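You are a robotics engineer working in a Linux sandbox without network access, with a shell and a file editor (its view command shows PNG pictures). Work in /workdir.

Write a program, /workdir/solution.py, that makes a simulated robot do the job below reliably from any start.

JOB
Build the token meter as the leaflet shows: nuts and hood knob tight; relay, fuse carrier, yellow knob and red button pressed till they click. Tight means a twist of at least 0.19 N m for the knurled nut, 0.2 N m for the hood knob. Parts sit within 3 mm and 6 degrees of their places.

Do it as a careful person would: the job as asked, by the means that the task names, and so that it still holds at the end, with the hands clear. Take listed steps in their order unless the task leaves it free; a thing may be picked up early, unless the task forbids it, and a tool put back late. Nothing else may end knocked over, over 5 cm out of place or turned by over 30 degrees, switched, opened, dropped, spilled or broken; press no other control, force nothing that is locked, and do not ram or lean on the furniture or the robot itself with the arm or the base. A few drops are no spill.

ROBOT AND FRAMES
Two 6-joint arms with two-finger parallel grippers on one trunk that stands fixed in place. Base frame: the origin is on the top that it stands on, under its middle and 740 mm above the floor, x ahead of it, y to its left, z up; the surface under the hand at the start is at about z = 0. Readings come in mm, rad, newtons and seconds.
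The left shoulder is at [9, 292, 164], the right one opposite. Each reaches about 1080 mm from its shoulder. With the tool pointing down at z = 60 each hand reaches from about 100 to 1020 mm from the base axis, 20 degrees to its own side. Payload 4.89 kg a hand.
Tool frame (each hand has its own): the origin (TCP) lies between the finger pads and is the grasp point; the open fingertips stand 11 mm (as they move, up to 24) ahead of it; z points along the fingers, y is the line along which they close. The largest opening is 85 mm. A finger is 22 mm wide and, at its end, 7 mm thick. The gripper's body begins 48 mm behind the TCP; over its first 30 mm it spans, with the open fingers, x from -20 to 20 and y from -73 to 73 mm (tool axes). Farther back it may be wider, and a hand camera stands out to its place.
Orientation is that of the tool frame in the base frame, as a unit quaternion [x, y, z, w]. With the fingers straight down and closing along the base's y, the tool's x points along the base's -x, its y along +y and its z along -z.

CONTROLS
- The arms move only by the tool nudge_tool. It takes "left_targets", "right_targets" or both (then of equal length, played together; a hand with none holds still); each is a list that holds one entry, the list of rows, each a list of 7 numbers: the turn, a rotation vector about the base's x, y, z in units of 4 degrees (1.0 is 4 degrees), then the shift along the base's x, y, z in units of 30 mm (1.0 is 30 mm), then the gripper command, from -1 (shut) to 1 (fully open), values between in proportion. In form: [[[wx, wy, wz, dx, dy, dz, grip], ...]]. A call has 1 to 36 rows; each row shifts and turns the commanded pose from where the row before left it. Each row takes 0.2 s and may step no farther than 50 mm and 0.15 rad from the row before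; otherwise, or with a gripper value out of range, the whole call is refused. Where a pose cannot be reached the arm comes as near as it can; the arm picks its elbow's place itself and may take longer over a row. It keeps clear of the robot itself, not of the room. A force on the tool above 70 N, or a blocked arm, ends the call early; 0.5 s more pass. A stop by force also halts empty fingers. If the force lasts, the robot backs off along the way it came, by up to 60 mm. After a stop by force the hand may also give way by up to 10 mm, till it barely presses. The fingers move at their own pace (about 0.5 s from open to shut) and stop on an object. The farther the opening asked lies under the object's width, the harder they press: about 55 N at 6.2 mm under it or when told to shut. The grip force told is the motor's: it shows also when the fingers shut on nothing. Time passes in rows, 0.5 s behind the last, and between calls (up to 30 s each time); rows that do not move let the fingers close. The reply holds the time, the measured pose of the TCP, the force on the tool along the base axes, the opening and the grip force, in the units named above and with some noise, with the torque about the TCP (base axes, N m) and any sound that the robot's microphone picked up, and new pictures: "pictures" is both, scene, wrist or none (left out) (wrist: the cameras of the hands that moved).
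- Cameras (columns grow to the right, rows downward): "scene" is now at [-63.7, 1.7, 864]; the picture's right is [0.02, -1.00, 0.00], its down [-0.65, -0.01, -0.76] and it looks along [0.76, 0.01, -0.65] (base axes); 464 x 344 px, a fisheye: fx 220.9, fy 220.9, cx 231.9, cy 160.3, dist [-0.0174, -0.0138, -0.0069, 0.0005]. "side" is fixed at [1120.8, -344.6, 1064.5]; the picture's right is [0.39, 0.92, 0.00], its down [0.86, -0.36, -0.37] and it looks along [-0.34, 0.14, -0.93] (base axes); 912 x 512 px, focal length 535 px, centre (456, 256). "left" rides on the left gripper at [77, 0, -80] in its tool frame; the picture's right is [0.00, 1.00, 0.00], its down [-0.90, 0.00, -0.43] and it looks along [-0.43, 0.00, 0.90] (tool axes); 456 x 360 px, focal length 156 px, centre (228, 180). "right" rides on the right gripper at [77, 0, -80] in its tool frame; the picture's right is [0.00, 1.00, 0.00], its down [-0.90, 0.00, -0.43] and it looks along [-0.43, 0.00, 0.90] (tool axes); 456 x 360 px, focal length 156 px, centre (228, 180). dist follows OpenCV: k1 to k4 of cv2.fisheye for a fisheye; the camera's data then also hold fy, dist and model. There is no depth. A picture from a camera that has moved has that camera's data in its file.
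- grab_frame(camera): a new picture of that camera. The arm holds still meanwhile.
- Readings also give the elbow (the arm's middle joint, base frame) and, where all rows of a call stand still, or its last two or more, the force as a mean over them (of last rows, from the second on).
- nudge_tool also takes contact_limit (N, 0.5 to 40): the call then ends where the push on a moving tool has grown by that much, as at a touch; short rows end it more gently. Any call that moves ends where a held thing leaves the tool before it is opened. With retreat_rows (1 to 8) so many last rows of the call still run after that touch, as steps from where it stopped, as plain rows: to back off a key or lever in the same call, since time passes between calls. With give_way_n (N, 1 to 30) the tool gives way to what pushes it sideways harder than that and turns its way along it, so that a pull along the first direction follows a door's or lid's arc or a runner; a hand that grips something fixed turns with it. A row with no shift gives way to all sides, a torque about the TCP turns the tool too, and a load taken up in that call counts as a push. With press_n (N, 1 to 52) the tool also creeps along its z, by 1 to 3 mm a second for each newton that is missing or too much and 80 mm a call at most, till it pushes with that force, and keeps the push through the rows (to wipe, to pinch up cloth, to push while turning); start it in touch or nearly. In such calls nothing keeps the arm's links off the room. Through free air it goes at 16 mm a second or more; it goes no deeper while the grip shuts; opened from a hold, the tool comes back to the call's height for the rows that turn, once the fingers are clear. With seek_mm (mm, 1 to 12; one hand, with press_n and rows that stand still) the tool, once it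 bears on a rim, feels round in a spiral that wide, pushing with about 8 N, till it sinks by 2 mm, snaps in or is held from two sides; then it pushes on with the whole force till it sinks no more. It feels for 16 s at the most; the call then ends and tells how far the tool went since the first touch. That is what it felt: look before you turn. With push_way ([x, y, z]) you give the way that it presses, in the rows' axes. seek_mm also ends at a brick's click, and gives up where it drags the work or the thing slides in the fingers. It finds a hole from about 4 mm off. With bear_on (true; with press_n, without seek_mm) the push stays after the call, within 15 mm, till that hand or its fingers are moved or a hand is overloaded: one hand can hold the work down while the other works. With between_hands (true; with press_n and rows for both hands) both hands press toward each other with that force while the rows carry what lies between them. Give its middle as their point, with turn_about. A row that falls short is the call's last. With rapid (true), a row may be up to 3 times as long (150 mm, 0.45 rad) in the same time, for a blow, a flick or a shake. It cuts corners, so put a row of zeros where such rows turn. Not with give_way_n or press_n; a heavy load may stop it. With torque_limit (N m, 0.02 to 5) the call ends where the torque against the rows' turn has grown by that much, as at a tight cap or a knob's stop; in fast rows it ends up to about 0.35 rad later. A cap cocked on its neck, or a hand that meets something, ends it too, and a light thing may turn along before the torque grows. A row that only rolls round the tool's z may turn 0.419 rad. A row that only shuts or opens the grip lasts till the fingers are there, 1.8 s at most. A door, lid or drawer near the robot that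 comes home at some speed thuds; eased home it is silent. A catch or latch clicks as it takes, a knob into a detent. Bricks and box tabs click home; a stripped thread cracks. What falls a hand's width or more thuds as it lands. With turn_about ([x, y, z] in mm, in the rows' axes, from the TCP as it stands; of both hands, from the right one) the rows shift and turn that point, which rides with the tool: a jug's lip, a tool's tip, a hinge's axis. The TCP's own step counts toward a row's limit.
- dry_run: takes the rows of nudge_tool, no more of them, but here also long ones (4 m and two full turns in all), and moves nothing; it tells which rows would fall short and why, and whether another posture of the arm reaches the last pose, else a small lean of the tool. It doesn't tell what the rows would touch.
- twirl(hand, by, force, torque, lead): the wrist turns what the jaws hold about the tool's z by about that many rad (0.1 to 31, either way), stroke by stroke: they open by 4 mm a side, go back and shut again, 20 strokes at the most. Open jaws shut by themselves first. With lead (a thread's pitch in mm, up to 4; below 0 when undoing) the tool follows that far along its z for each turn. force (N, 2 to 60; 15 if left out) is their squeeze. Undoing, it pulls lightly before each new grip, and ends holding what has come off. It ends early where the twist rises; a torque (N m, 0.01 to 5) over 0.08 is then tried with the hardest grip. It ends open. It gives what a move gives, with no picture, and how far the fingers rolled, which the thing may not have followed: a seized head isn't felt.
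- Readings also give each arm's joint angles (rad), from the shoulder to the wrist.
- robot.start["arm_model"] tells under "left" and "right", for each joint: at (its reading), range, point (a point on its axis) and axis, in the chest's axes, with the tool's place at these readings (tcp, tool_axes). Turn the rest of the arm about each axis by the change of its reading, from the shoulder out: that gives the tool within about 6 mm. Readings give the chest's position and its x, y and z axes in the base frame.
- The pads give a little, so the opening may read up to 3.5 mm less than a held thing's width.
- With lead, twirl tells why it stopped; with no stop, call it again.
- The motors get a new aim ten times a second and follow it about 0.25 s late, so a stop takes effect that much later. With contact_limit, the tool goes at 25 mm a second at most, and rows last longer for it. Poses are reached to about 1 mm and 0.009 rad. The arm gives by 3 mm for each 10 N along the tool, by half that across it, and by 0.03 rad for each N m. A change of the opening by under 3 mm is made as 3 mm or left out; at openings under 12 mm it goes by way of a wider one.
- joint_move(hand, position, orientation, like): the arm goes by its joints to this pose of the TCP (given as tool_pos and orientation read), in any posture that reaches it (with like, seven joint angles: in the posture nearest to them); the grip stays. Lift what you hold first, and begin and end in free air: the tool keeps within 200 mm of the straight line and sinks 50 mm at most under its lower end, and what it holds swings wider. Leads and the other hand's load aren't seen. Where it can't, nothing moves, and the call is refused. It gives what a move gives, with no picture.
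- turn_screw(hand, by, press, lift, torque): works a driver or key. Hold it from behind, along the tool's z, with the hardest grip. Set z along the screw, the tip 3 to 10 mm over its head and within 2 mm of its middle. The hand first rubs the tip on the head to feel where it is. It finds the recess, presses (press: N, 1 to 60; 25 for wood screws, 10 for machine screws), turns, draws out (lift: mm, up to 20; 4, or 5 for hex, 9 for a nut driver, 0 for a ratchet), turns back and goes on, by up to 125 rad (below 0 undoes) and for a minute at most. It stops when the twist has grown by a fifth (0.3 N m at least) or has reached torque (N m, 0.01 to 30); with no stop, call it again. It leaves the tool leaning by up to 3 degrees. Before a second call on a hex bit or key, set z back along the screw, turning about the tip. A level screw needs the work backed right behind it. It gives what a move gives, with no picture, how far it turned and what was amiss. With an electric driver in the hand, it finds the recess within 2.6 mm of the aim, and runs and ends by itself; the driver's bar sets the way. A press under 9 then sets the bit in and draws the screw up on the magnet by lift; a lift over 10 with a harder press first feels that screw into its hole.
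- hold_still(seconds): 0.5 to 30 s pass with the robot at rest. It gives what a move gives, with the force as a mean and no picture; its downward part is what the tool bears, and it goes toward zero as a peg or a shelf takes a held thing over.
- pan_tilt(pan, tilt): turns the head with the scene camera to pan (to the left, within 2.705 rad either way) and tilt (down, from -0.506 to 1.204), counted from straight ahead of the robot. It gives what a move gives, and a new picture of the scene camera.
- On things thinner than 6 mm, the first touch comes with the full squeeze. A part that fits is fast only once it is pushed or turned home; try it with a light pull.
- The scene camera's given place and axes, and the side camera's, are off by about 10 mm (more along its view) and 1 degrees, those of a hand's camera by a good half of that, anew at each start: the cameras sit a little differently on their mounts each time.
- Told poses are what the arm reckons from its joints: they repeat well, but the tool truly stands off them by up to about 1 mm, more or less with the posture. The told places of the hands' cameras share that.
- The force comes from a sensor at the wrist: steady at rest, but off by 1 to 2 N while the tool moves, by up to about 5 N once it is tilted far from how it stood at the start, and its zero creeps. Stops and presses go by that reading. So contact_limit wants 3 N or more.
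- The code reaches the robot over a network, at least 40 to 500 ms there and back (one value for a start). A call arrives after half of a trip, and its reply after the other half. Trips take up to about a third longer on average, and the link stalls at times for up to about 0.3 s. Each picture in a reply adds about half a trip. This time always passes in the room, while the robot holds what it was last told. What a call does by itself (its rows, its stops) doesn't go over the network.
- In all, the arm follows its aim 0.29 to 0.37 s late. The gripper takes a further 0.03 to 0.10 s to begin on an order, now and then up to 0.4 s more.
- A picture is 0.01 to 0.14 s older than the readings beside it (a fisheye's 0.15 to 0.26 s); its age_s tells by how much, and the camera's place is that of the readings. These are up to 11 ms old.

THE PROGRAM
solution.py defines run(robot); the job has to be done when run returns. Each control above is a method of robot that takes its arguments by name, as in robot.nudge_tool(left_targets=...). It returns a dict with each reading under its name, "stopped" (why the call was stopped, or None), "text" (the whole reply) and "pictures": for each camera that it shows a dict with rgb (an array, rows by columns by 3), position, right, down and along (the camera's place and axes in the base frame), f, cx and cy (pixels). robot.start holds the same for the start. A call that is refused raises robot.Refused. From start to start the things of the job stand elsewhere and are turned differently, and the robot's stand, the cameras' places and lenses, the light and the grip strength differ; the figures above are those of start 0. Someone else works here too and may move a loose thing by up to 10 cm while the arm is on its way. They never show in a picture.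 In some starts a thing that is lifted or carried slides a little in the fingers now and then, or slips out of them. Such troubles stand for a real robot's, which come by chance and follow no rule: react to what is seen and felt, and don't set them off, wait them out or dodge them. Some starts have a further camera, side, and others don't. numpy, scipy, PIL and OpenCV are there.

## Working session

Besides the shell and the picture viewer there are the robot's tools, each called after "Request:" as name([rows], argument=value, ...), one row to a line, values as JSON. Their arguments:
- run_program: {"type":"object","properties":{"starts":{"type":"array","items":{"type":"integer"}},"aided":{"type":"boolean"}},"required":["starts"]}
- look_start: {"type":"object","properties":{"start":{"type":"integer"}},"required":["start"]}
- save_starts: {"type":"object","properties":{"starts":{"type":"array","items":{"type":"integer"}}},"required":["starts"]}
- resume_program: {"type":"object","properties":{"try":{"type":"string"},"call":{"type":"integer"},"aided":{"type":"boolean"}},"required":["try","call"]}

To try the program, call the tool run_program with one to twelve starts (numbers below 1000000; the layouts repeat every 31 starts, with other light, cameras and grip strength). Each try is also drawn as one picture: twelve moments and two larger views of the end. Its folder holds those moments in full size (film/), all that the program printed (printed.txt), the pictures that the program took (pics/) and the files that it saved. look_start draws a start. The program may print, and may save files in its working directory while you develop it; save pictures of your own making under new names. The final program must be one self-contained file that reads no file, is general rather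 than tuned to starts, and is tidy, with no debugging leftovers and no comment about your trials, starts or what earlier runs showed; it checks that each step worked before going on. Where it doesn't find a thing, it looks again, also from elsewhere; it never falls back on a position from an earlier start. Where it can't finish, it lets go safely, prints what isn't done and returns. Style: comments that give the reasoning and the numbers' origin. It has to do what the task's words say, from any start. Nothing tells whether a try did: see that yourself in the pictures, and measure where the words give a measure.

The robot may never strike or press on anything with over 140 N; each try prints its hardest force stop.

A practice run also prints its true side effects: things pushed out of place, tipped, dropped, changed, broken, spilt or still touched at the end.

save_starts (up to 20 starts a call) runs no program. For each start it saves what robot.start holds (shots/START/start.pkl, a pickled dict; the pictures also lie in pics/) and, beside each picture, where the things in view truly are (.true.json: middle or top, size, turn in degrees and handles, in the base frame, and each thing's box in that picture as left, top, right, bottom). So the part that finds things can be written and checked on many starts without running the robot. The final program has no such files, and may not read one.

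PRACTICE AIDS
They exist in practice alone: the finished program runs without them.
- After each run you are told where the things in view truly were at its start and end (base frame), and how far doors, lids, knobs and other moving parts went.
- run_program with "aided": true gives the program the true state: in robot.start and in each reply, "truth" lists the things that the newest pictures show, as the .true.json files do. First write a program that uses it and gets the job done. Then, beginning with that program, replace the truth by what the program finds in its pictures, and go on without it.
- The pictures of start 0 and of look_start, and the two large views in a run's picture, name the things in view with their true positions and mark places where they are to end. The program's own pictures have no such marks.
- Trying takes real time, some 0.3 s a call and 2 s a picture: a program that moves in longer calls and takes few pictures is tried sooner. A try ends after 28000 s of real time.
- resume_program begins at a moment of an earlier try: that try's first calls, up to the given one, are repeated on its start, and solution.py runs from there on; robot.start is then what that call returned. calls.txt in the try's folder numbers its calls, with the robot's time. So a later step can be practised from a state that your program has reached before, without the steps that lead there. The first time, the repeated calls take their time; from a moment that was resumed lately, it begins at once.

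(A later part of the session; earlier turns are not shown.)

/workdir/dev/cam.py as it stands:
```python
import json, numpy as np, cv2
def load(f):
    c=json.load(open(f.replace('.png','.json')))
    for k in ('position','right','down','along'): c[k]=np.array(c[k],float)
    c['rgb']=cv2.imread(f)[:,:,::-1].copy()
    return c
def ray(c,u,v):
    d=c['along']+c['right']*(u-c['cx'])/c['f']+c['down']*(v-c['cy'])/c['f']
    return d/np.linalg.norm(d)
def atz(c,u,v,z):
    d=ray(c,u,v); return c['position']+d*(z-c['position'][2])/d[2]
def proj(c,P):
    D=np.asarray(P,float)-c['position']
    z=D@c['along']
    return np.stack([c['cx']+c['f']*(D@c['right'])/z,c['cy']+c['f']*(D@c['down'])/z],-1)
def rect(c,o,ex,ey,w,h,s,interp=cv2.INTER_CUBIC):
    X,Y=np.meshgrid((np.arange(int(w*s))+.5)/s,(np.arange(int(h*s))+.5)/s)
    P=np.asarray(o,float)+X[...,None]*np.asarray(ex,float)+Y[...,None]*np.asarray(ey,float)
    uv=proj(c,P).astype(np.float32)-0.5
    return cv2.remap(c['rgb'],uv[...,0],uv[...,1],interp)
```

View /workdir/pics/m.png

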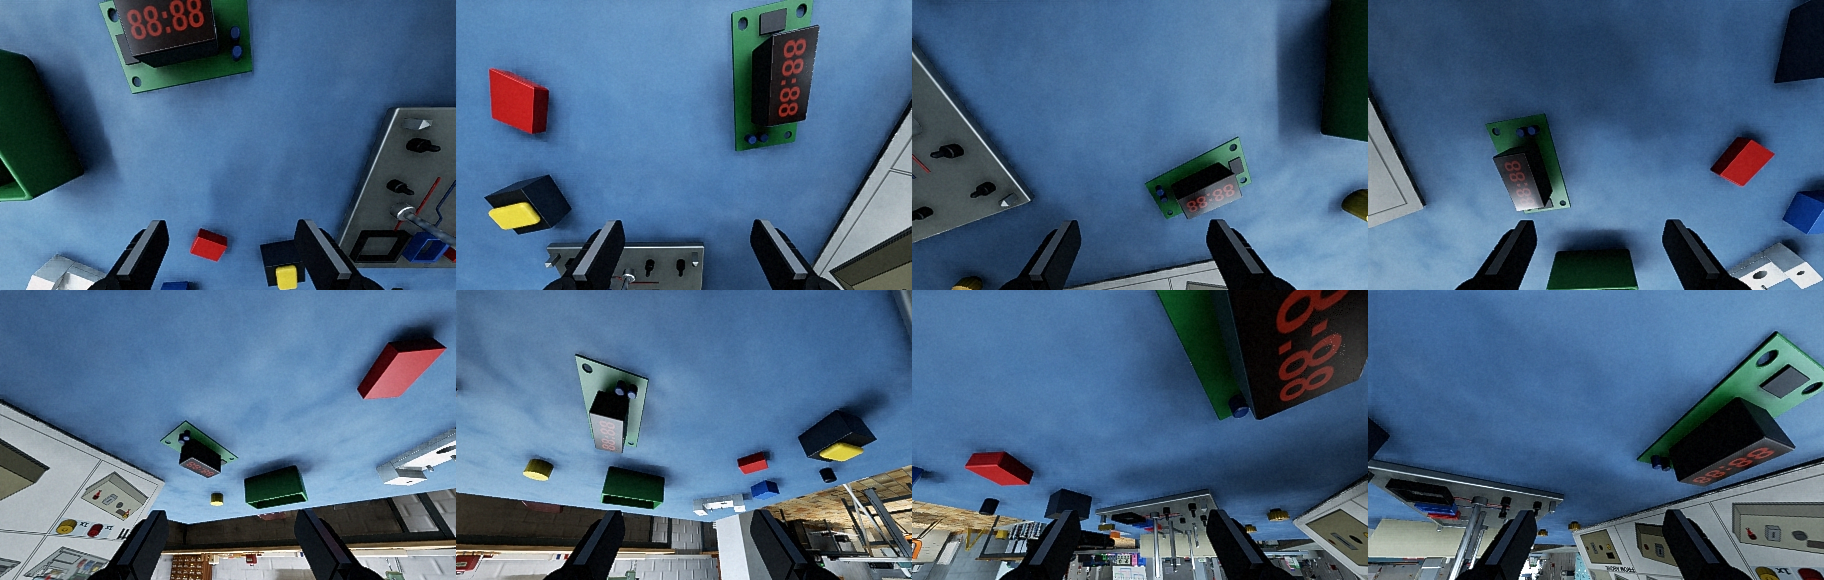

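```bash
cd /workdir; cat > dev/crops.py <<'E'
import sys,pickle; sys.path.insert(0,'/workdir/dev')
from cam import *
def crop(c,P,rad,out=360):
    # virtual camera turned toward P, rad mm half width
    P=np.asarray(P,float); a=P-c['position']; D=np.linalg.norm(a); a/=D
    r=np.cross(c['down'],a); r/=np.linalg.norm(r); d=np.cross(a,r)
    return rect(c,P-r*rad-d*rad,r,d,2*rad,2*rad,out/2/rad)[:out,:out]
def sheet(ims,cols,f='/workdir/pics/m.png'):
    h=max(i.shape[0] for i in ims);w=max(i.shape[1] for i in ims)
    W=np.zeros((h*((len(ims)+cols-1)//cols),w*cols,3),np.uint8)
    for k,i in enumerate(ims): W[(k//cols)*h:(k//cols)*h+i.shape[0],(k%cols)*w:(k%cols)*w+i.shape[1]]=i
    cv2.imwrite(f,W[:,:,::-1])
def gam(im,g=0.7): return (255*(im/255.)**g).astype(np.uint8)
E
python3 - <<'E'
import sys; sys.path.insert(0,'/workdir/dev')
from crops import *
L=pickle.load(open('/workdir/runs/006_start0/log.pkl','rb'))
ims=[]
for pre,P,rad,ks in [('relay',(913,-449,10),30,['top90','top160','obl-60','obl0','obl60']),('fuse_carrier',(831,-405,6),26,['obl-120','obl-60','obl0','obl60','obl120']),('transformer',(847,-331,16),34,['top0','top90','obl-120','obl-60','obl0']),('token_track',(899,-547,12),62,['top90','top-90','obl-60','obl0','obl60'])]:
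    for k in ks: ims.append(gam(crop(L[pre+'_'+k],P,rad,330)))
sheet(ims,5)
E
```

```text
(no output)
```

View /workdir/pics/m.png

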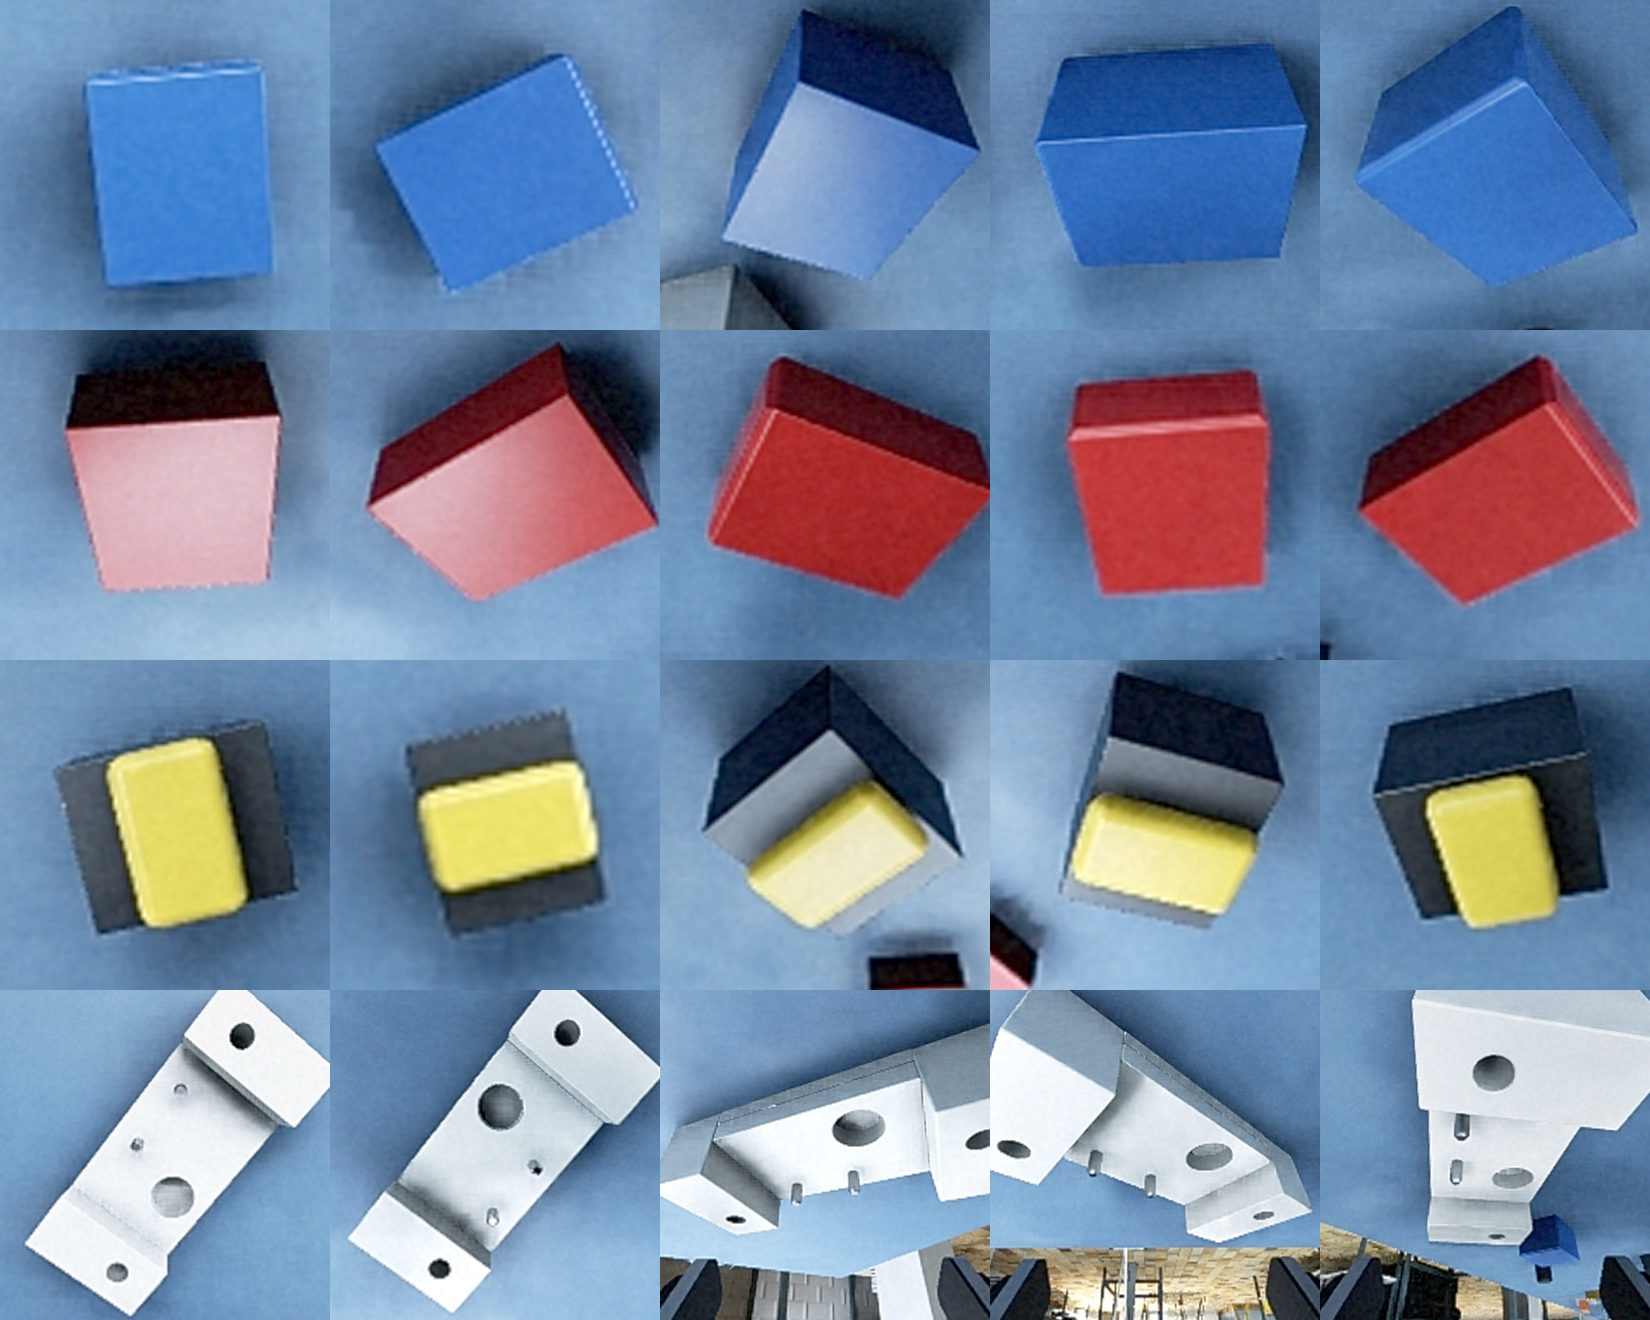

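```bash
cd /workdir; python3 - <<'E'
import sys; sys.path.insert(0,'/workdir/dev')
from crops import *
L=pickle.load(open('/workdir/runs/006_start0/log.pkl','rb'))
ims=[]
for k,P,rad in [('cash_cup_top0',(717,-526,20),62),('cash_cup_obl-60',(717,-526,20),62),('cash_cup_obl60',(717,-526,20),62),('timer_board_top90',(669,-413,13),55),('timer_board_top160',(669,-413,13),55),
  ('knurled_nut_top0',(632,-134,8),22),('minutes_knob_top0',(601,-546,9),22),('minutes_knob_obl60',(601,-546,9),22),('round_magnet_top160',(943,-371,9),20),('round_magnet_obl0',(943,-371,9),20),
  ('track_cover_obl60',(970,-89,9),60),('hood_knobL_top90',(828,209,9),24),('hood_knobL_top160',(828,209,9),24),('return_buttonL_top0',(742,229,9),20),('return_buttonL_top90',(742,229,9),20),
  ('hood0',(830,85,60),150),('hood2',(830,85,60),150),('hood4',(830,85,60),150),('hood5',(830,85,60),150),('hood6',(830,85,60),150)]:
    ims.append(gam(crop(L[k],P,rad,330)))
sheet(ims,5)
E
```

```text
(no output)
```

View /workdir/pics/m.png

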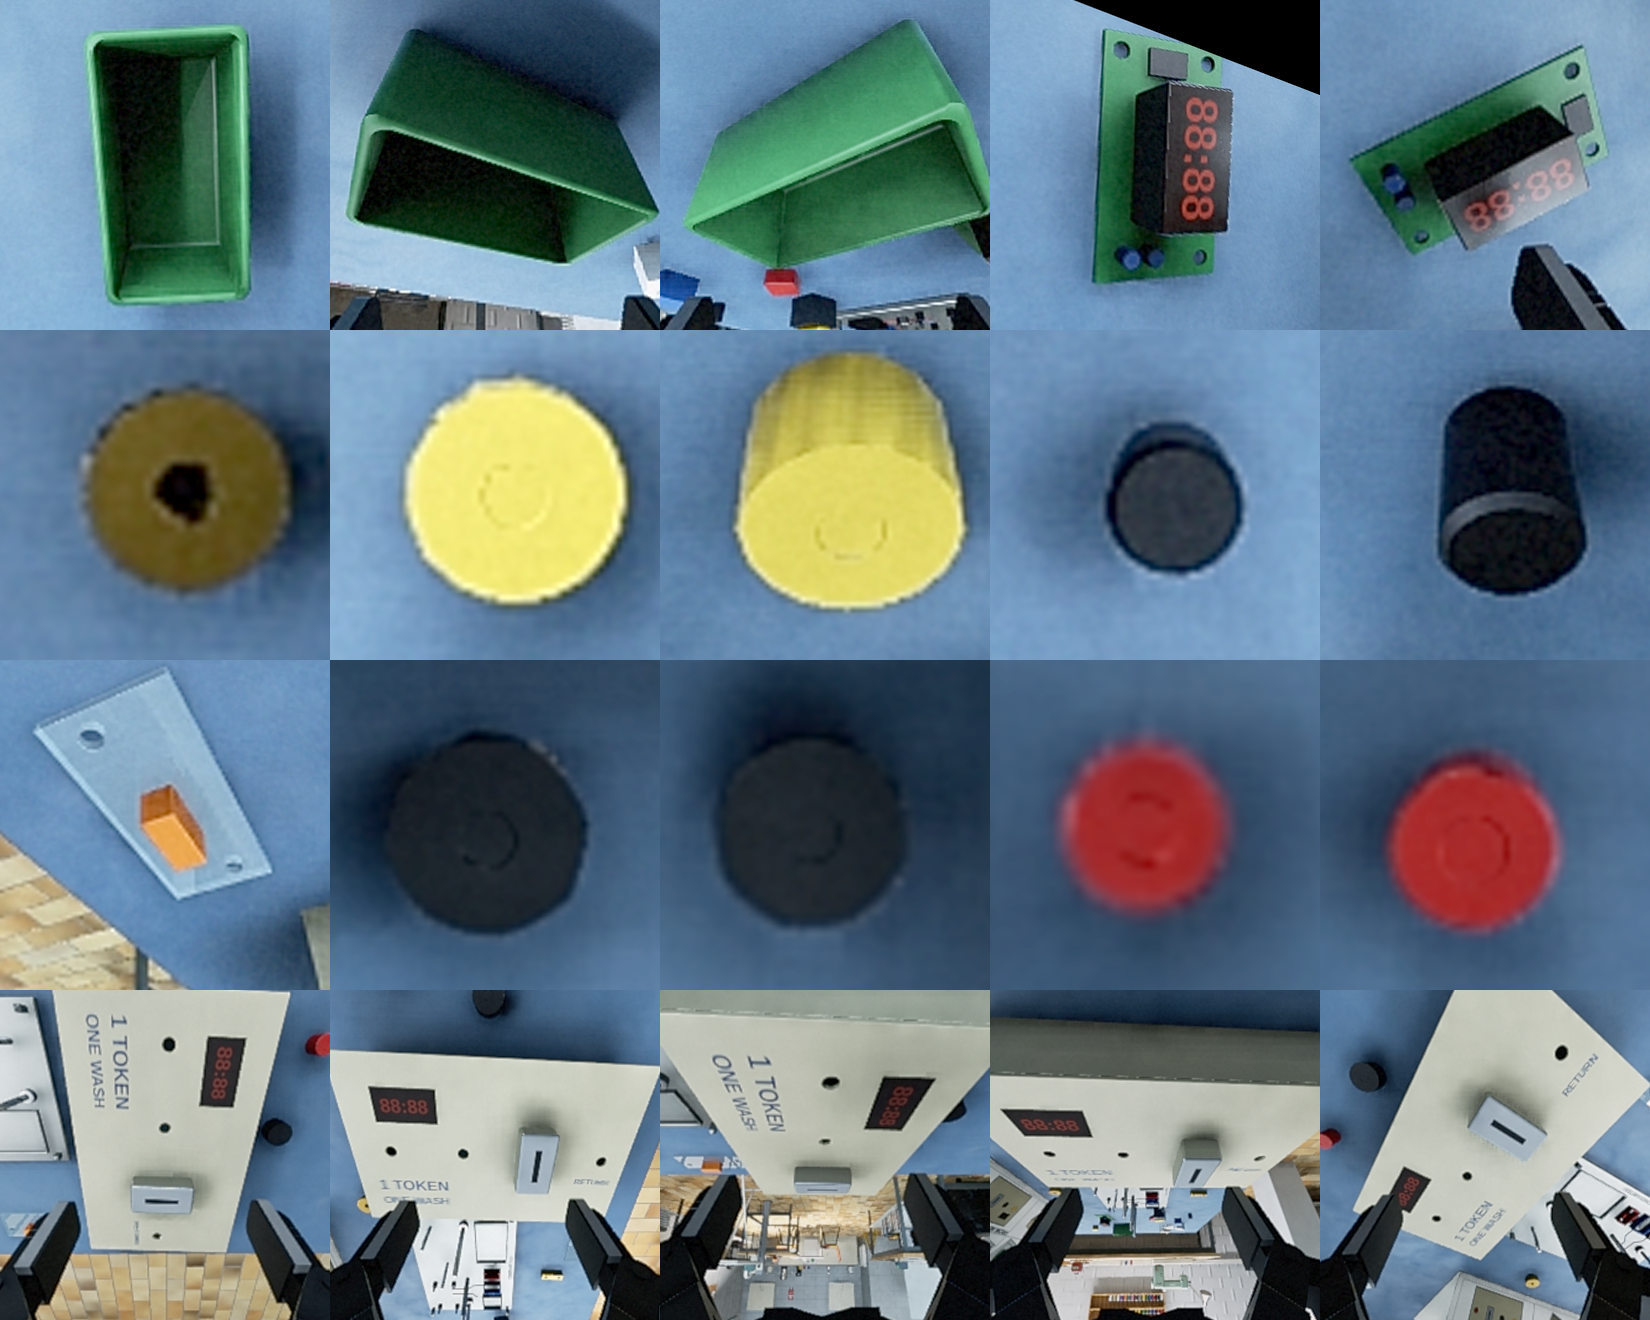

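```bash
cd /workdir; cat > dev/ba.py <<'E'
import sys,pickle,itertools; sys.path.insert(0,'/workdir/dev')
from cam import *
from scipy.optimize import least_squares
from scipy.spatial.transform import Rotation as Rot
np.set_printoptions(precision=3,suppress=True)
L=pickle.load(open('/workdir/runs/006_start0/log.pkl','rb'))
side=sys.argv[1]
V=[v for k,v in L.items() if v['side']==side and 'timer' not in k]
sift=cv2.SIFT_create(contrastThreshold=0.015)
F=[]
for v in V:
    g=cv2.cvtColor(v['rgb'],cv2.COLOR_RGB2GRAY); m=np.full(g.shape,255,np.uint8); m[270:]=0; m[215:,90:175]=0; m[215:,285:370]=0
    k,d=sift.detectAndCompute(g,m); F.append((np.array([p.pt for p in k])+0.5-0.25,d))
def cam(v,x):
    C=np.stack([v['right'],v['down'],v['along']],1)
    return v['position']+C@x[:3], C@Rot.from_rotvec(x[3:6]/100).as_matrix()
def rays(v,x,uv):
    o,C=cam(v,x); n=(uv-[228+x[8],180+x[9]])/(156.4+x[6]); n=n*(1+x[7]/100*(n**2).sum(1,keepdims=True))
    d=np.c_[n,np.ones(len(n))]; return o,d@C.T,C
def epi(i,j,a,b,x):
    o1,d1,C1=rays(V[i],x,a);o2,d2,C2=rays(V[j],x,b); t=o2-o1
    l1=np.cross(t,d2)@C1; l2=np.cross(d1,t)@C2
    return 156.4*(np.cross(t,d2)*d1).sum(1)/np.sqrt((l1[:,:2]**2).sum(1)+(l2[:,:2]**2).sum(1))
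M=[];bf=cv2.BFMatcher()
for i,j in itertools.combinations(range(len(V)),2):
    if np.linalg.norm(V[i]['position']-V[j]['position'])>260 or np.linalg.norm(V[i]['position']-V[j]['position'])<25: continue
    m=[a for a,b in bf.knnMatch(F[i][1],F[j][1],k=2) if a.distance<0.65*b.distance]
    if len(m)<8: continue
    a=F[i][0][[q.queryIdx for q in m]];b=F[j][0][[q.trainIdx for q in m]]
    ok=np.abs(epi(i,j,a,b,np.zeros(10)))<10
    if ok.sum()>=8: M.append((i,j,a[ok],b[ok]))
print(len(M),sum(len(m[2]) for m in M))
for free in (6,8,10):
    f=lambda x:np.concatenate([epi(*m,np.r_[x,np.zeros(10-free)]) for m in M])
    r=least_squares(f,np.zeros(free),loss='cauchy',f_scale=0.5)
    print(free,r.x,np.median(np.abs(r.fun)))
E
python3 dev/ba.py right; python3 dev/ba.py left
```

```text
55 969
6 [-2.721 -2.879 12.53   0.011  0.204  0.324] 0.24865189516747976
8 [-2.688 -3.056 12.238 -0.084  0.185  0.342  0.483  0.283] 0.24200929653081665
10 [-2.972 -3.408 12.755  0.088 -0.205  0.371  0.51   0.218 -0.993 -0.43 ] 0.23601757746201005
6 101
6 [ 1.202  0.131  0.609 -0.037  0.434  0.412] 0.25913160955277986
8 [ 2.802 -2.321  0.602 -1.29  -0.289 -0.373  4.604  0.736] 0.21374836013914997
10 [ 2.902 -2.99  -0.473 -1.996  0.133 -0.511  6.733  0.324  0.869  0.969] 0.19777045696268172
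```

```bash
cd /workdir; cat >> dev/crops.py <<'E'
from scipy.spatial.transform import Rotation as Rot
def fix(v,x):
    C=np.stack([v['right'],v['down'],v['along']],1); o=v['position']+C@np.asarray(x[:3]); C=C@Rot.from_rotvec(np.asarray(x[3:6])/100).as_matrix()
    return dict(v,position=o,right=C[:,0],down=C[:,1],along=C[:,2])
def top(c,centre,yaw,z,w,h,s,grid=10,g=0.75):
    a=np.radians(yaw); ex=np.array([np.cos(a),np.sin(a),0]); ey=np.array([-np.sin(a),np.cos(a),0])
    im=gam(rect(c,np.r_[centre[:2],z]-ex*w/2+ey*h/2,ex,-ey,w,h,s),g).copy()
    for x in range(-int(w/2//grid)*grid,int(w/2)+1,grid):
        for y in range(-int(h/2//grid)*grid,int(h/2)+1,grid):
            cv2.circle(im,(int((x+w/2)*s),int((h/2-y)*s)),2 if (x%50==0 and y%50==0) else 1,(255,0,255),-1)
    return im
E
python3 - <<'E'
import sys; sys.path.insert(0,'/workdir/dev')
from crops import *
L=pickle.load(open('/workdir/runs/006_start0/log.pkl','rb'))
x=[-2.721,-2.879,12.53,0.011,0.204,0.324]
sheet([top(fix(L[k],x),(785,-150),90,5,270,180,3.3) for k in ('plate9','plate10','plate7','plate8')],2)
E
```

```text
(no output)
```

View /workdir/pics/m.png

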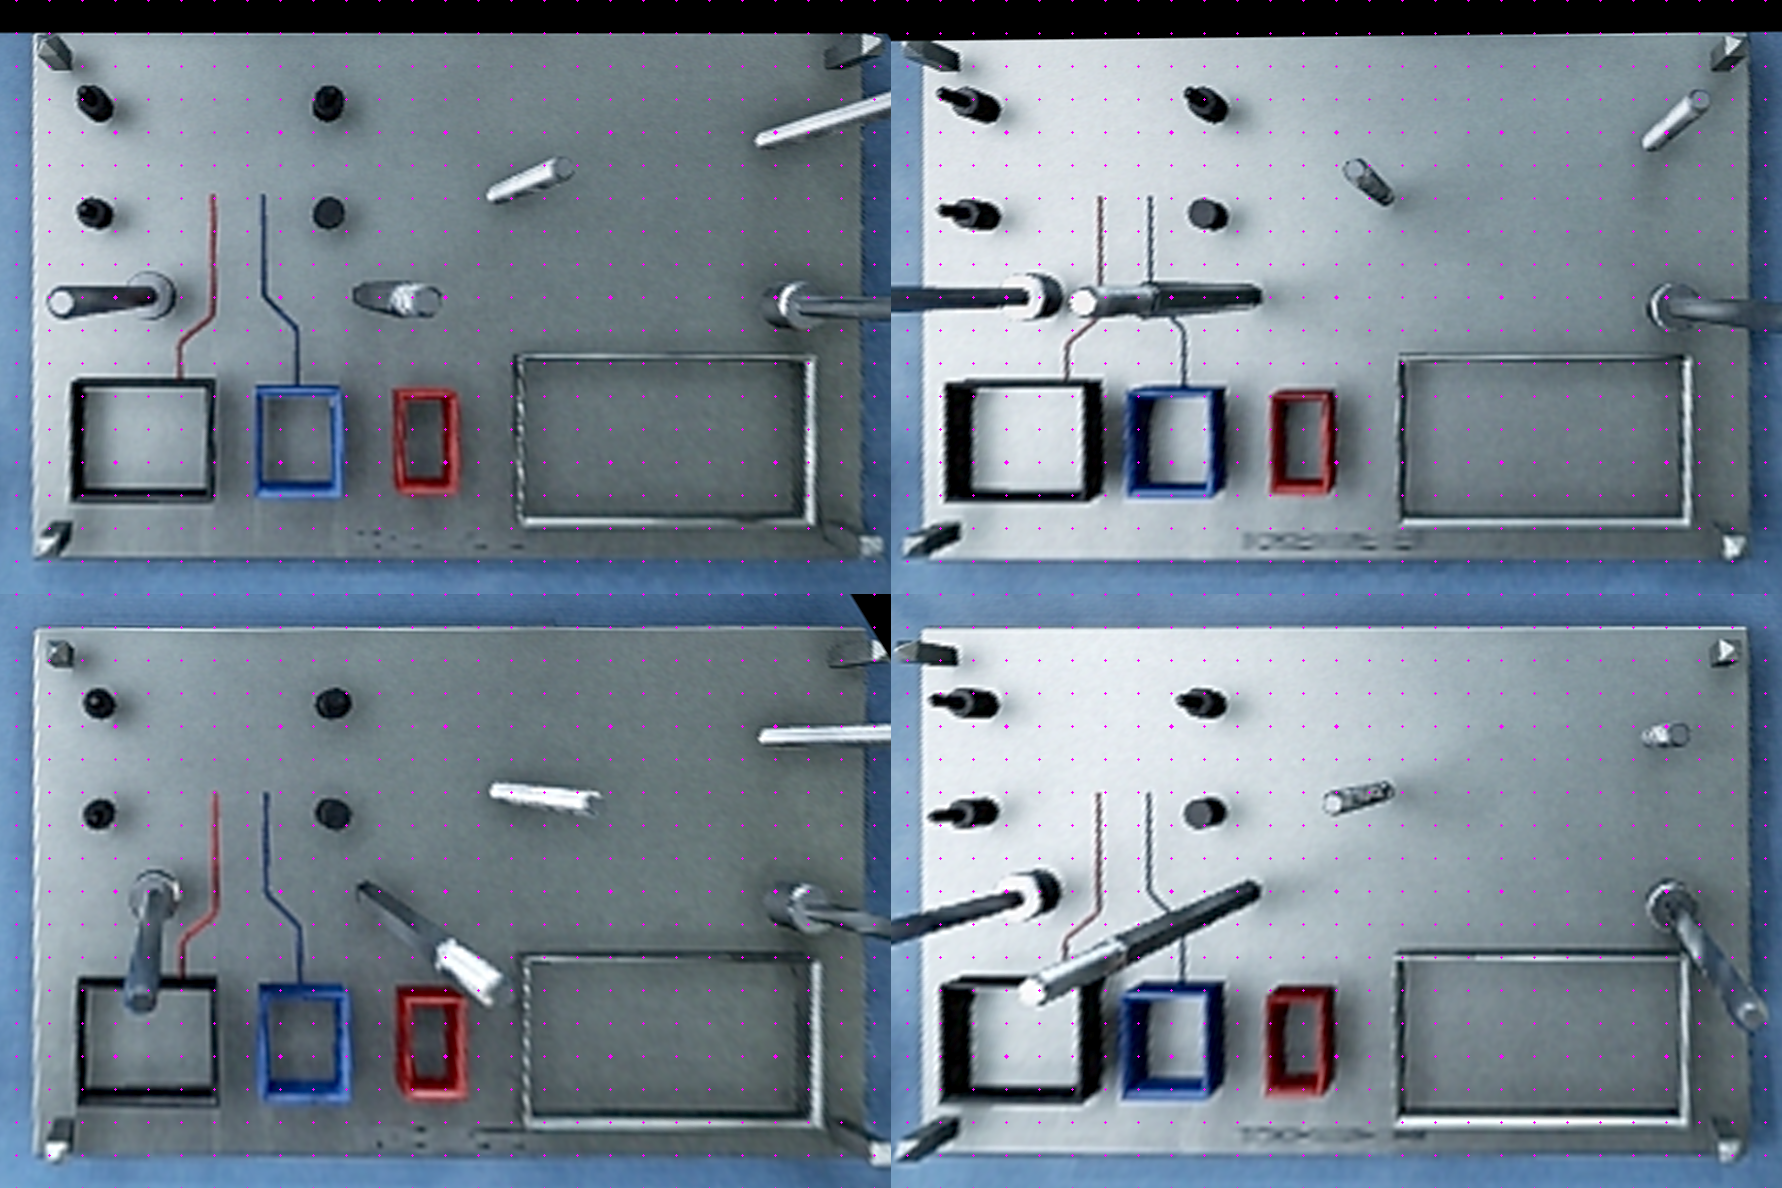

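```bash
cd /workdir; cat > dev/vis0.py <<'E'
import math
import cv2
import numpy as np
from scipy.spatial.transform import Rotation

def rot(axis, degrees):
    return Rotation.from_euler(axis, degrees, degrees=True).as_matrix()

def pose(p=(0, 0, 0), R=None):
    T = np.eye(4)
    T[:3, 3] = p
    if R is not None:
        T[:3, :3] = R
    return T

def flat(x, y, yaw=0.0, z=0.0):
    return pose((x, y, z), rot('z', yaw))

def nudged(T, step):
    """T moved in its own axes by step: mm, then degrees."""
    return T @ pose(step[:3], Rotation.from_rotvec(np.radians(step[3:6])).as_matrix())

def inv(T):
    return pose(-T[:3, :3].T @ T[:3, 3], T[:3, :3].T)

def apply(T, P):
    return np.asarray(P, float) @ T[:3, :3].T + T[:3, 3]

def unit(v):
    return v / np.maximum(np.linalg.norm(v, axis=-1, keepdims=True), 1e-9)

def box(x, y, size_x, size_y, z0, z1):
    return (x - size_x / 2, y - size_y / 2, z0, x + size_x / 2, y + size_y / 2, z1)

def loop(x, y, size_x, size_y, z):
    c = [(x + i * size_x / 2, y + j * size_y / 2, z) for i, j in ((-1, -1), (1, -1), (1, 1), (-1, 1))]
    return [(c[k - 1], c[k]) for k in range(4)]

def box_lines(b):
    x, y, sx, sy = (b[0] + b[3]) / 2, (b[1] + b[4]) / 2, b[3] - b[0], b[4] - b[1]
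    low, high = loop(x, y, sx, sy, b[2]), loop(x, y, sx, sy, b[5])
    return low + high + [(a[0], c[0]) for a, c in zip(low, high)]

def walls(x, y, size_x, size_y, thick, z0, z1):
    dx, dy = (size_x - thick) / 2, (size_y - thick) / 2
    return ([box(x + s * dx, y, thick, size_y, z0, z1) for s in (-1, 1)]
            + [box(x, y + s * dy, size_x, thick, z0, z1) for s in (-1, 1)])

class Shape:
    def __init__(self, boxes=(), rods=(), lines=(), rings=(), fill=()):
        self.boxes = np.array(list(boxes) + list(fill), float).reshape(-1, 6)
        self.rods = np.array(rods, float).reshape(-1, 5)
        self.lines = np.array([l for b in boxes for l in box_lines(b)] + list(lines), float).reshape(-1, 2, 3)
        self.rings = np.array(list(rings) + [(x, y, r, z) for x, y, r, *zs in rods for z in zs], float).reshape(-1, 4)

    def edges(self, eye, spacing):
        lines = list(self.lines)
        for x, y, r, z0, z1 in self.rods:
            d = eye[:2] - (x, y)
            if np.hypot(*d) > 1.2 * r:
                for s in (-1, 1):
                    a = math.atan2(d[1], d[0]) + s * math.acos(r / np.hypot(*d))
                    lines.append(np.array([(x + r * math.cos(a), y + r * math.sin(a), z) for z in (z0, z1)]))
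        points, tangents = [], []
        for a, b in lines:
            n = int(np.linalg.norm(b - a) / spacing + 0.37)
            points.append(a + (np.arange(n)[:, None] + 1.0) / (n + 1) * (b - a))
            tangents.append(np.tile(unit(b - a), (n, 1)))
        for x, y, r, z in self.rings:
            a = np.linspace(0, 2 * np.pi, max(8, int(2 * np.pi * r / spacing + 0.37)), endpoint=False)
            points.append(np.c_[x + r * np.cos(a), y + r * np.sin(a), 0 * a + z])
            tangents.append(np.c_[-np.sin(a), np.cos(a), 0 * a])
        return np.vstack(points), np.vstack(tangents)

    def hides(self, eye, P, grow=-0.15):
        D = P - eye
        D = np.where(np.abs(D) < 1e-9, 1e-9, D)[:, None]
        a, b = (self.boxes[:, :3] - grow - eye) / D, (self.boxes[:, 3:] + grow - eye) / D
        enter, leave = np.minimum(a, b).max(-1), np.maximum(a, b).min(-1)
        hidden = (np.maximum(enter, 0) < np.minimum(leave, 1)).any(-1)
        c = self.rods[:, :2] - eye[:2]
        dd = (D[..., :2] ** 2).sum(-1)
        mid = (D[..., :2] * c).sum(-1) / dd
        half = np.sqrt(np.maximum(mid ** 2 - ((c ** 2).sum(-1) - (self.rods[:, 2] + grow) ** 2) / dd, 0))
        a, b = (self.rods[:, 3] - grow - eye[2]) / D[..., 2], (self.rods[:, 4] + grow - eye[2]) / D[..., 2]
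        enter, leave = np.maximum(mid - half, np.minimum(a, b)), np.minimum(mid + half, np.maximum(a, b))
        return hidden | (np.maximum(enter, 0) < np.minimum(leave, 1)).any(-1)

def sample(image, uv):
    m = (uv.reshape(-1, 2) - 0.5).astype(np.float32)
    n = len(m)
    m = np.resize(m, (n // 1024 + 1, 1024, 2)) if n else np.zeros((1, 1, 2), np.float32)
    out = cv2.remap(image, m, None, cv2.INTER_LINEAR, borderMode=cv2.BORDER_REPLICATE)
    return out.reshape(-1, *image.shape[2:])[:n].reshape(uv.shape[:-1] + image.shape[2:])

def edge_offsets(image, uv, normal, reach):
    steps = np.arange(-reach - 1.0, reach + 1.01, 0.5)
    line = uv[:, None] + steps[:, None] * normal[:, None]
    side = (normal[:, ::-1] * (1, -1))[:, None]
    profile = (sample(image, line) + sample(image, line + side) + sample(image, line - side)) / 3
    slope = np.linalg.norm(profile[:, 2:] - profile[:, :-2], axis=-1)
    low, mid, high = slope[:, :-2], slope[:, 1:-1], slope[:, 2:]
    at = steps[2:-2]
    score = np.where((mid >= low) & (mid > high), mid, 0) * np.exp(-(at / reach) ** 2)
    i, k = np.arange(len(uv)), score.argmax(1)
    low, mid, high = low[i, k], mid[i, k], high[i, k]
    offset = at[k] + np.clip(0.25 * (high - low) / np.maximum(2 * mid - low - high, 1e-3), -0.5, 0.5)
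    return offset, np.where(score[i, k] > 0, mid, 0)
E
cat > dev/dimfit.py <<'E'
import sys,pickle; sys.path.insert(0,'/workdir/dev')
from vis0 import *
from crops import sheet,gam
np.set_printoptions(precision=2,suppress=True,linewidth=150)
def camT(v): return pose(v['position'],Rotation.from_matrix(np.stack([v['right'],v['down'],v['along']],1)).as_matrix())
def prj(Tco,P,f=156.4,k1=0):
    Q=apply(Tco,P); n=Q[:,:2]/np.maximum(Q[:,2:],1e-3)
    return n*(1+k1*(n**2).sum(1,keepdims=True))*f+[228,180],Q[:,2]
def fmask(v):
    m=np.ones((360,456),np.uint8)
    cv2.fillPoly(m,[np.array([(146,213),(174,213),(176,245),(150,310),(150,335),(310,335),(310,310),(286,245),(288,213),(316,213),(375,275),(456,285),(456,360),(0,360),(0,285),(85,275)])],0)
    m[:3]=0;m[:,:3]=0;m[:,-3:]=0
    return m
def dimfit(views,d,free,shape,where,cam,spacing=2.5,reaches=(4,3,2,2,1.5,1.5),prior={},mask=fmask,quiet=False):
    """views: dicts; d: params; shape(d,v)->Shape; where(d,v,i)->pose; cam(d,v)->camera pose"""
    d=dict(d); d0=dict(d)
    imgs=[v['rgb'].astype(np.float32) for v in views]
    def geo(d,i):
        v=views[i]; S=shape(d,v); Tco=inv(cam(d,v))@where(d,v,i); eye=inv(Tco)[:3,3]
        P,T=S.edges(eye,spacing); return S,Tco,eye,P,T
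    for reach in reaches:
        rows=[];rs=[];ws=[];draw=[]
        for i,v in enumerate(views):
            S,Tco,eye,P,T=geo(d,i); kw=dict(f=d.get('f',156.4),k1=d.get('k1',0)/100)
            uv,z=prj(Tco,P,**kw); t=prj(Tco,P+.1*T,**kw)[0]-uv; n=unit(t)[:,::-1]*(1,-1)
            ok=(z>10)&~S.hides(eye,P)&(uv>0).all(1)&(uv<(455,359)).all(1)
            ok[ok]=mask(v)[uv[ok,1].astype(int),uv[ok,0].astype(int)]>0
            off,st=edge_offsets(imgs[i],uv[ok],n[ok],reach)
            J=np.zeros((ok.sum(),len(free)))
            for j,k in enumerate(free):
                if '#' in k and int(k.split('#')[1])!=i: continue
                e=dict(d);e[k]+=1e-3
                _,T2,_,P2,_=geo(e,i)
                if len(P2)==len(P): J[:,j]=((prj(T2,P2,f=e.get('f',156.4),k1=e.get('k1',0)/100)[0]-uv)*n).sum(1)[ok]/1e-3
            rows.append(J);rs.append(off);ws.append(np.clip((st-5)/30,0,1));draw.append((uv[ok],n[ok],off,st))
        J=np.vstack(rows);r=np.concatenate(rs);w0=np.concatenate(ws);dx=np.zeros(len(free))
        pw=np.array([1/prior.get(k.split('#')[0],5.)**2 for k in free])*0.25; x=np.array([d[k]-d0[k] for k in free])
        for it in range(6):
            w=w0/(1+((r-J@dx)/(0.25*reach))**2)
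            H=J.T@(J*w[:,None])+np.diag(pw); dx=np.linalg.solve(H,J.T@(w*r)-pw*x)
        for k,e in zip(free,dx): d[k]+=e
    sd=np.sqrt(np.diag(np.linalg.inv(H)))*0.5
    if not quiet: print('med',np.median(np.abs(r[w0>.3])).round(3),' '.join(f'{k}={d[k]:.2f}'+(f'(±{s:.1f})' if s>0.15 else '') for k,s in zip(free,sd)))
    return d,draw
def overlay(v,dr,size=600,pad=12):
    uv,n,off,st=dr
    if len(uv)==0: return np.zeros((size,size,3),np.uint8)
    lo=np.maximum(uv.min(0)-pad,0).astype(int);hi=np.minimum(uv.max(0)+pad,(456,360)).astype(int); s=size/max(hi-lo)
    im=gam(cv2.resize(v['rgb'][lo[1]:hi[1],lo[0]:hi[0]],None,fx=s,fy=s,interpolation=cv2.INTER_CUBIC)).copy()
    for p,o,g in zip(uv,off,st):
        q=((p-lo)*s*16-8).astype(int)
        cv2.circle(im,tuple(q.tolist()),14,(255,0,255) if g<10 else (0,255,0) if abs(o)<0.6 else (255,0,0),-1,cv2.LINE_AA,4)
    return im[:size,:size]
def handeye(d,v): return nudged(camT(v),[d[k] for k in('cx','cy','cz','ca','cb','cc')])
HE=['cx','cy','cz','ca','cb','cc']
def on_table(d,v,i): return flat(d['x']+d.get(f'dx#{i}',0),d['y']+d.get(f'dy#{i}',0),d['yaw'],d.get('z',0)+d.get(f'dz#{i}',0))
E
cat > dev/f_plate.py <<'E'
from dimfit import *
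L=pickle.load(open('/workdir/runs/006_start0/log.pkl','rb'))
L5=pickle.load(open('/workdir/runs/005_start0/log.pkl','rb'))
V=[v for k,v in L.items() if k.startswith('plate')]+[L5[k] for k in ('P1','P2','P3','P6','P7','P8','P9','P10')]+[L['timer_board_obl60'],L['fuse_carrier_obl120'],L['fuse_carrier_obl60']]
d=dict(x=785,y=-150,yaw=90,z=0,cx=-2.7,cy=-2.9,cz=12.5,ca=0,cb=.1,cc=.2,f=156.4,k1=0,pl=250,pw=160,ph=5,
  tx=-90,ty=-43,tl=42,tw=36,th=13,tt=2.2, rx=-44,ry=-43,rl=26,rw=32,rh=13,rt=2.2, fx=-6,fy=-43,fl=18,fw=30,fh=13,ft=2.2, ux=65,uy=-43,ul=88,uw=51,uh=10,ut=2.2,
  s0=-105,s1=-35,s2=58,s3=25,sr=4,sh=13,pr=2,pz=21, mx=-88,my=0,mr=3,mh=80,mcr=7,mch=11, hx=-25,hy=0,hr=3,hh=80,hch=66,hcr=3.5, bx=102,by=-3,br=3,bh=80,bcr=6,bch=11,
  ax=16,ay=31,ar=3,ah=45,ex=97,ey=47,gx=117,gy=72,gs=6,gh=17)
def shape(d,v):
    ph=d['ph']; fill=[];lines=[]
    for k in 'trfu':
        a=[d[k+c] for c in 'xylw']; t=d[k+'t']; h=d[k+'h']
        fill+=walls(*a,t,ph,h); lines+=box_lines(box(*a,ph,h))+loop(a[0],a[1],a[2]-2*t,a[3]-2*t,h)+loop(a[0],a[1],a[2]-2*t,a[3]-2*t,ph)
    so=[(d['s0'],d['s2']),(d['s1'],d['s2']),(d['s0'],d['s3']),(d['s1'],d['s3'])]
    rods=[(x,y,d['sr'],ph,d['sh']) for x,y in so]+[(x,y,d['pr'],d['sh'],d['pz']) for x,y in so[:3]]
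    for k in 'mhb': rods+=[(d[k+'x'],d[k+'y'],d[k+'cr'],ph,d[k+'ch']),(d[k+'x'],d[k+'y'],d[k+'r'],d[k+'ch'],d[k+'h'])]
    rods+=[(d['ax'],d['ay'],d['ar'],ph,d['ah']),(d['ex'],d['ey'],d['ar'],ph,d['ah'])]
    return Shape([box(0,0,d['pl'],d['pw'],0,ph)]+[box(i*d['gx'],j*d['gy'],d['gs'],d['gs'],ph,d['gh']) for i in(-1,1) for j in(-1,1)],rods,lines,fill=fill)
if __name__=='__main__':
    d,dr=dimfit(V,d,['x','y','yaw']+HE,shape,on_table,handeye,4,(4,3,2))
    free=[k for k in d if k not in('f','k1','z')]
    d,dr=dimfit(V,d,free,shape,on_table,handeye,4,(3,2,2,1.5))
    pickle.dump(d,open('/workdir/dev/plate_d.pkl','wb'))
    sheet([overlay(V[i],dr[i],900)[:620] for i in (9,10,13,14,21,22)],2)
E
cd dev; time python3 f_plate.py
```

```text
med 0.542 x=784.34 y=-150.53 yaw=90.09 cx=-2.82 cy=-3.58 cz=11.91 ca=0.06 cb=0.16 cc=0.07
med 0.334 x=784.47 y=-149.65 yaw=90.04 cx=-2.39 cy=-3.03 cz=11.79 ca=-0.11 cb=0.08 cc=0.18 pl=247.96 pw=157.93 ph=7.56 tx=-89.96 ty=-42.16 tl=40.44 tw=34.35 th=15.99 tt=1.13 rx=-44.98 ry=-41.94 rl=24.04 rw=30.14 rh=15.50 rt=1.22 fx=-8.26 fy=-42.07 fl=16.12 fw=28.15 fh=15.38 ft=1.04 ux=62.28 uy=-41.89 ul=84.99 uw=47.54 uh=11.61 ut=-0.04 s0=-104.15 s1=-36.06 s2=55.92 s3=23.85 sr=4.15 sh=15.43 pr=1.86 pz=21.67 mx=-88.02 my=-0.09 mr=2.78 mh=83.16 mcr=6.64 mch=15.70 hx=-25.19 hy=-0.14 hr=2.51 hh=80.64 hch=65.46 hcr=3.66 bx=99.91 by=-3.31 br=2.79 bh=83.18 bcr=6.01 bch=13.41(±0.2) ax=14.94 ay=29.90 ar=2.68 ah=47.32 ex=95.10 ey=45.91 gx=115.29 gy=70.17 gs=5.65 gh=19.21
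real	0m36.387s
user	0m36.448s
sys	0m0.335s
```

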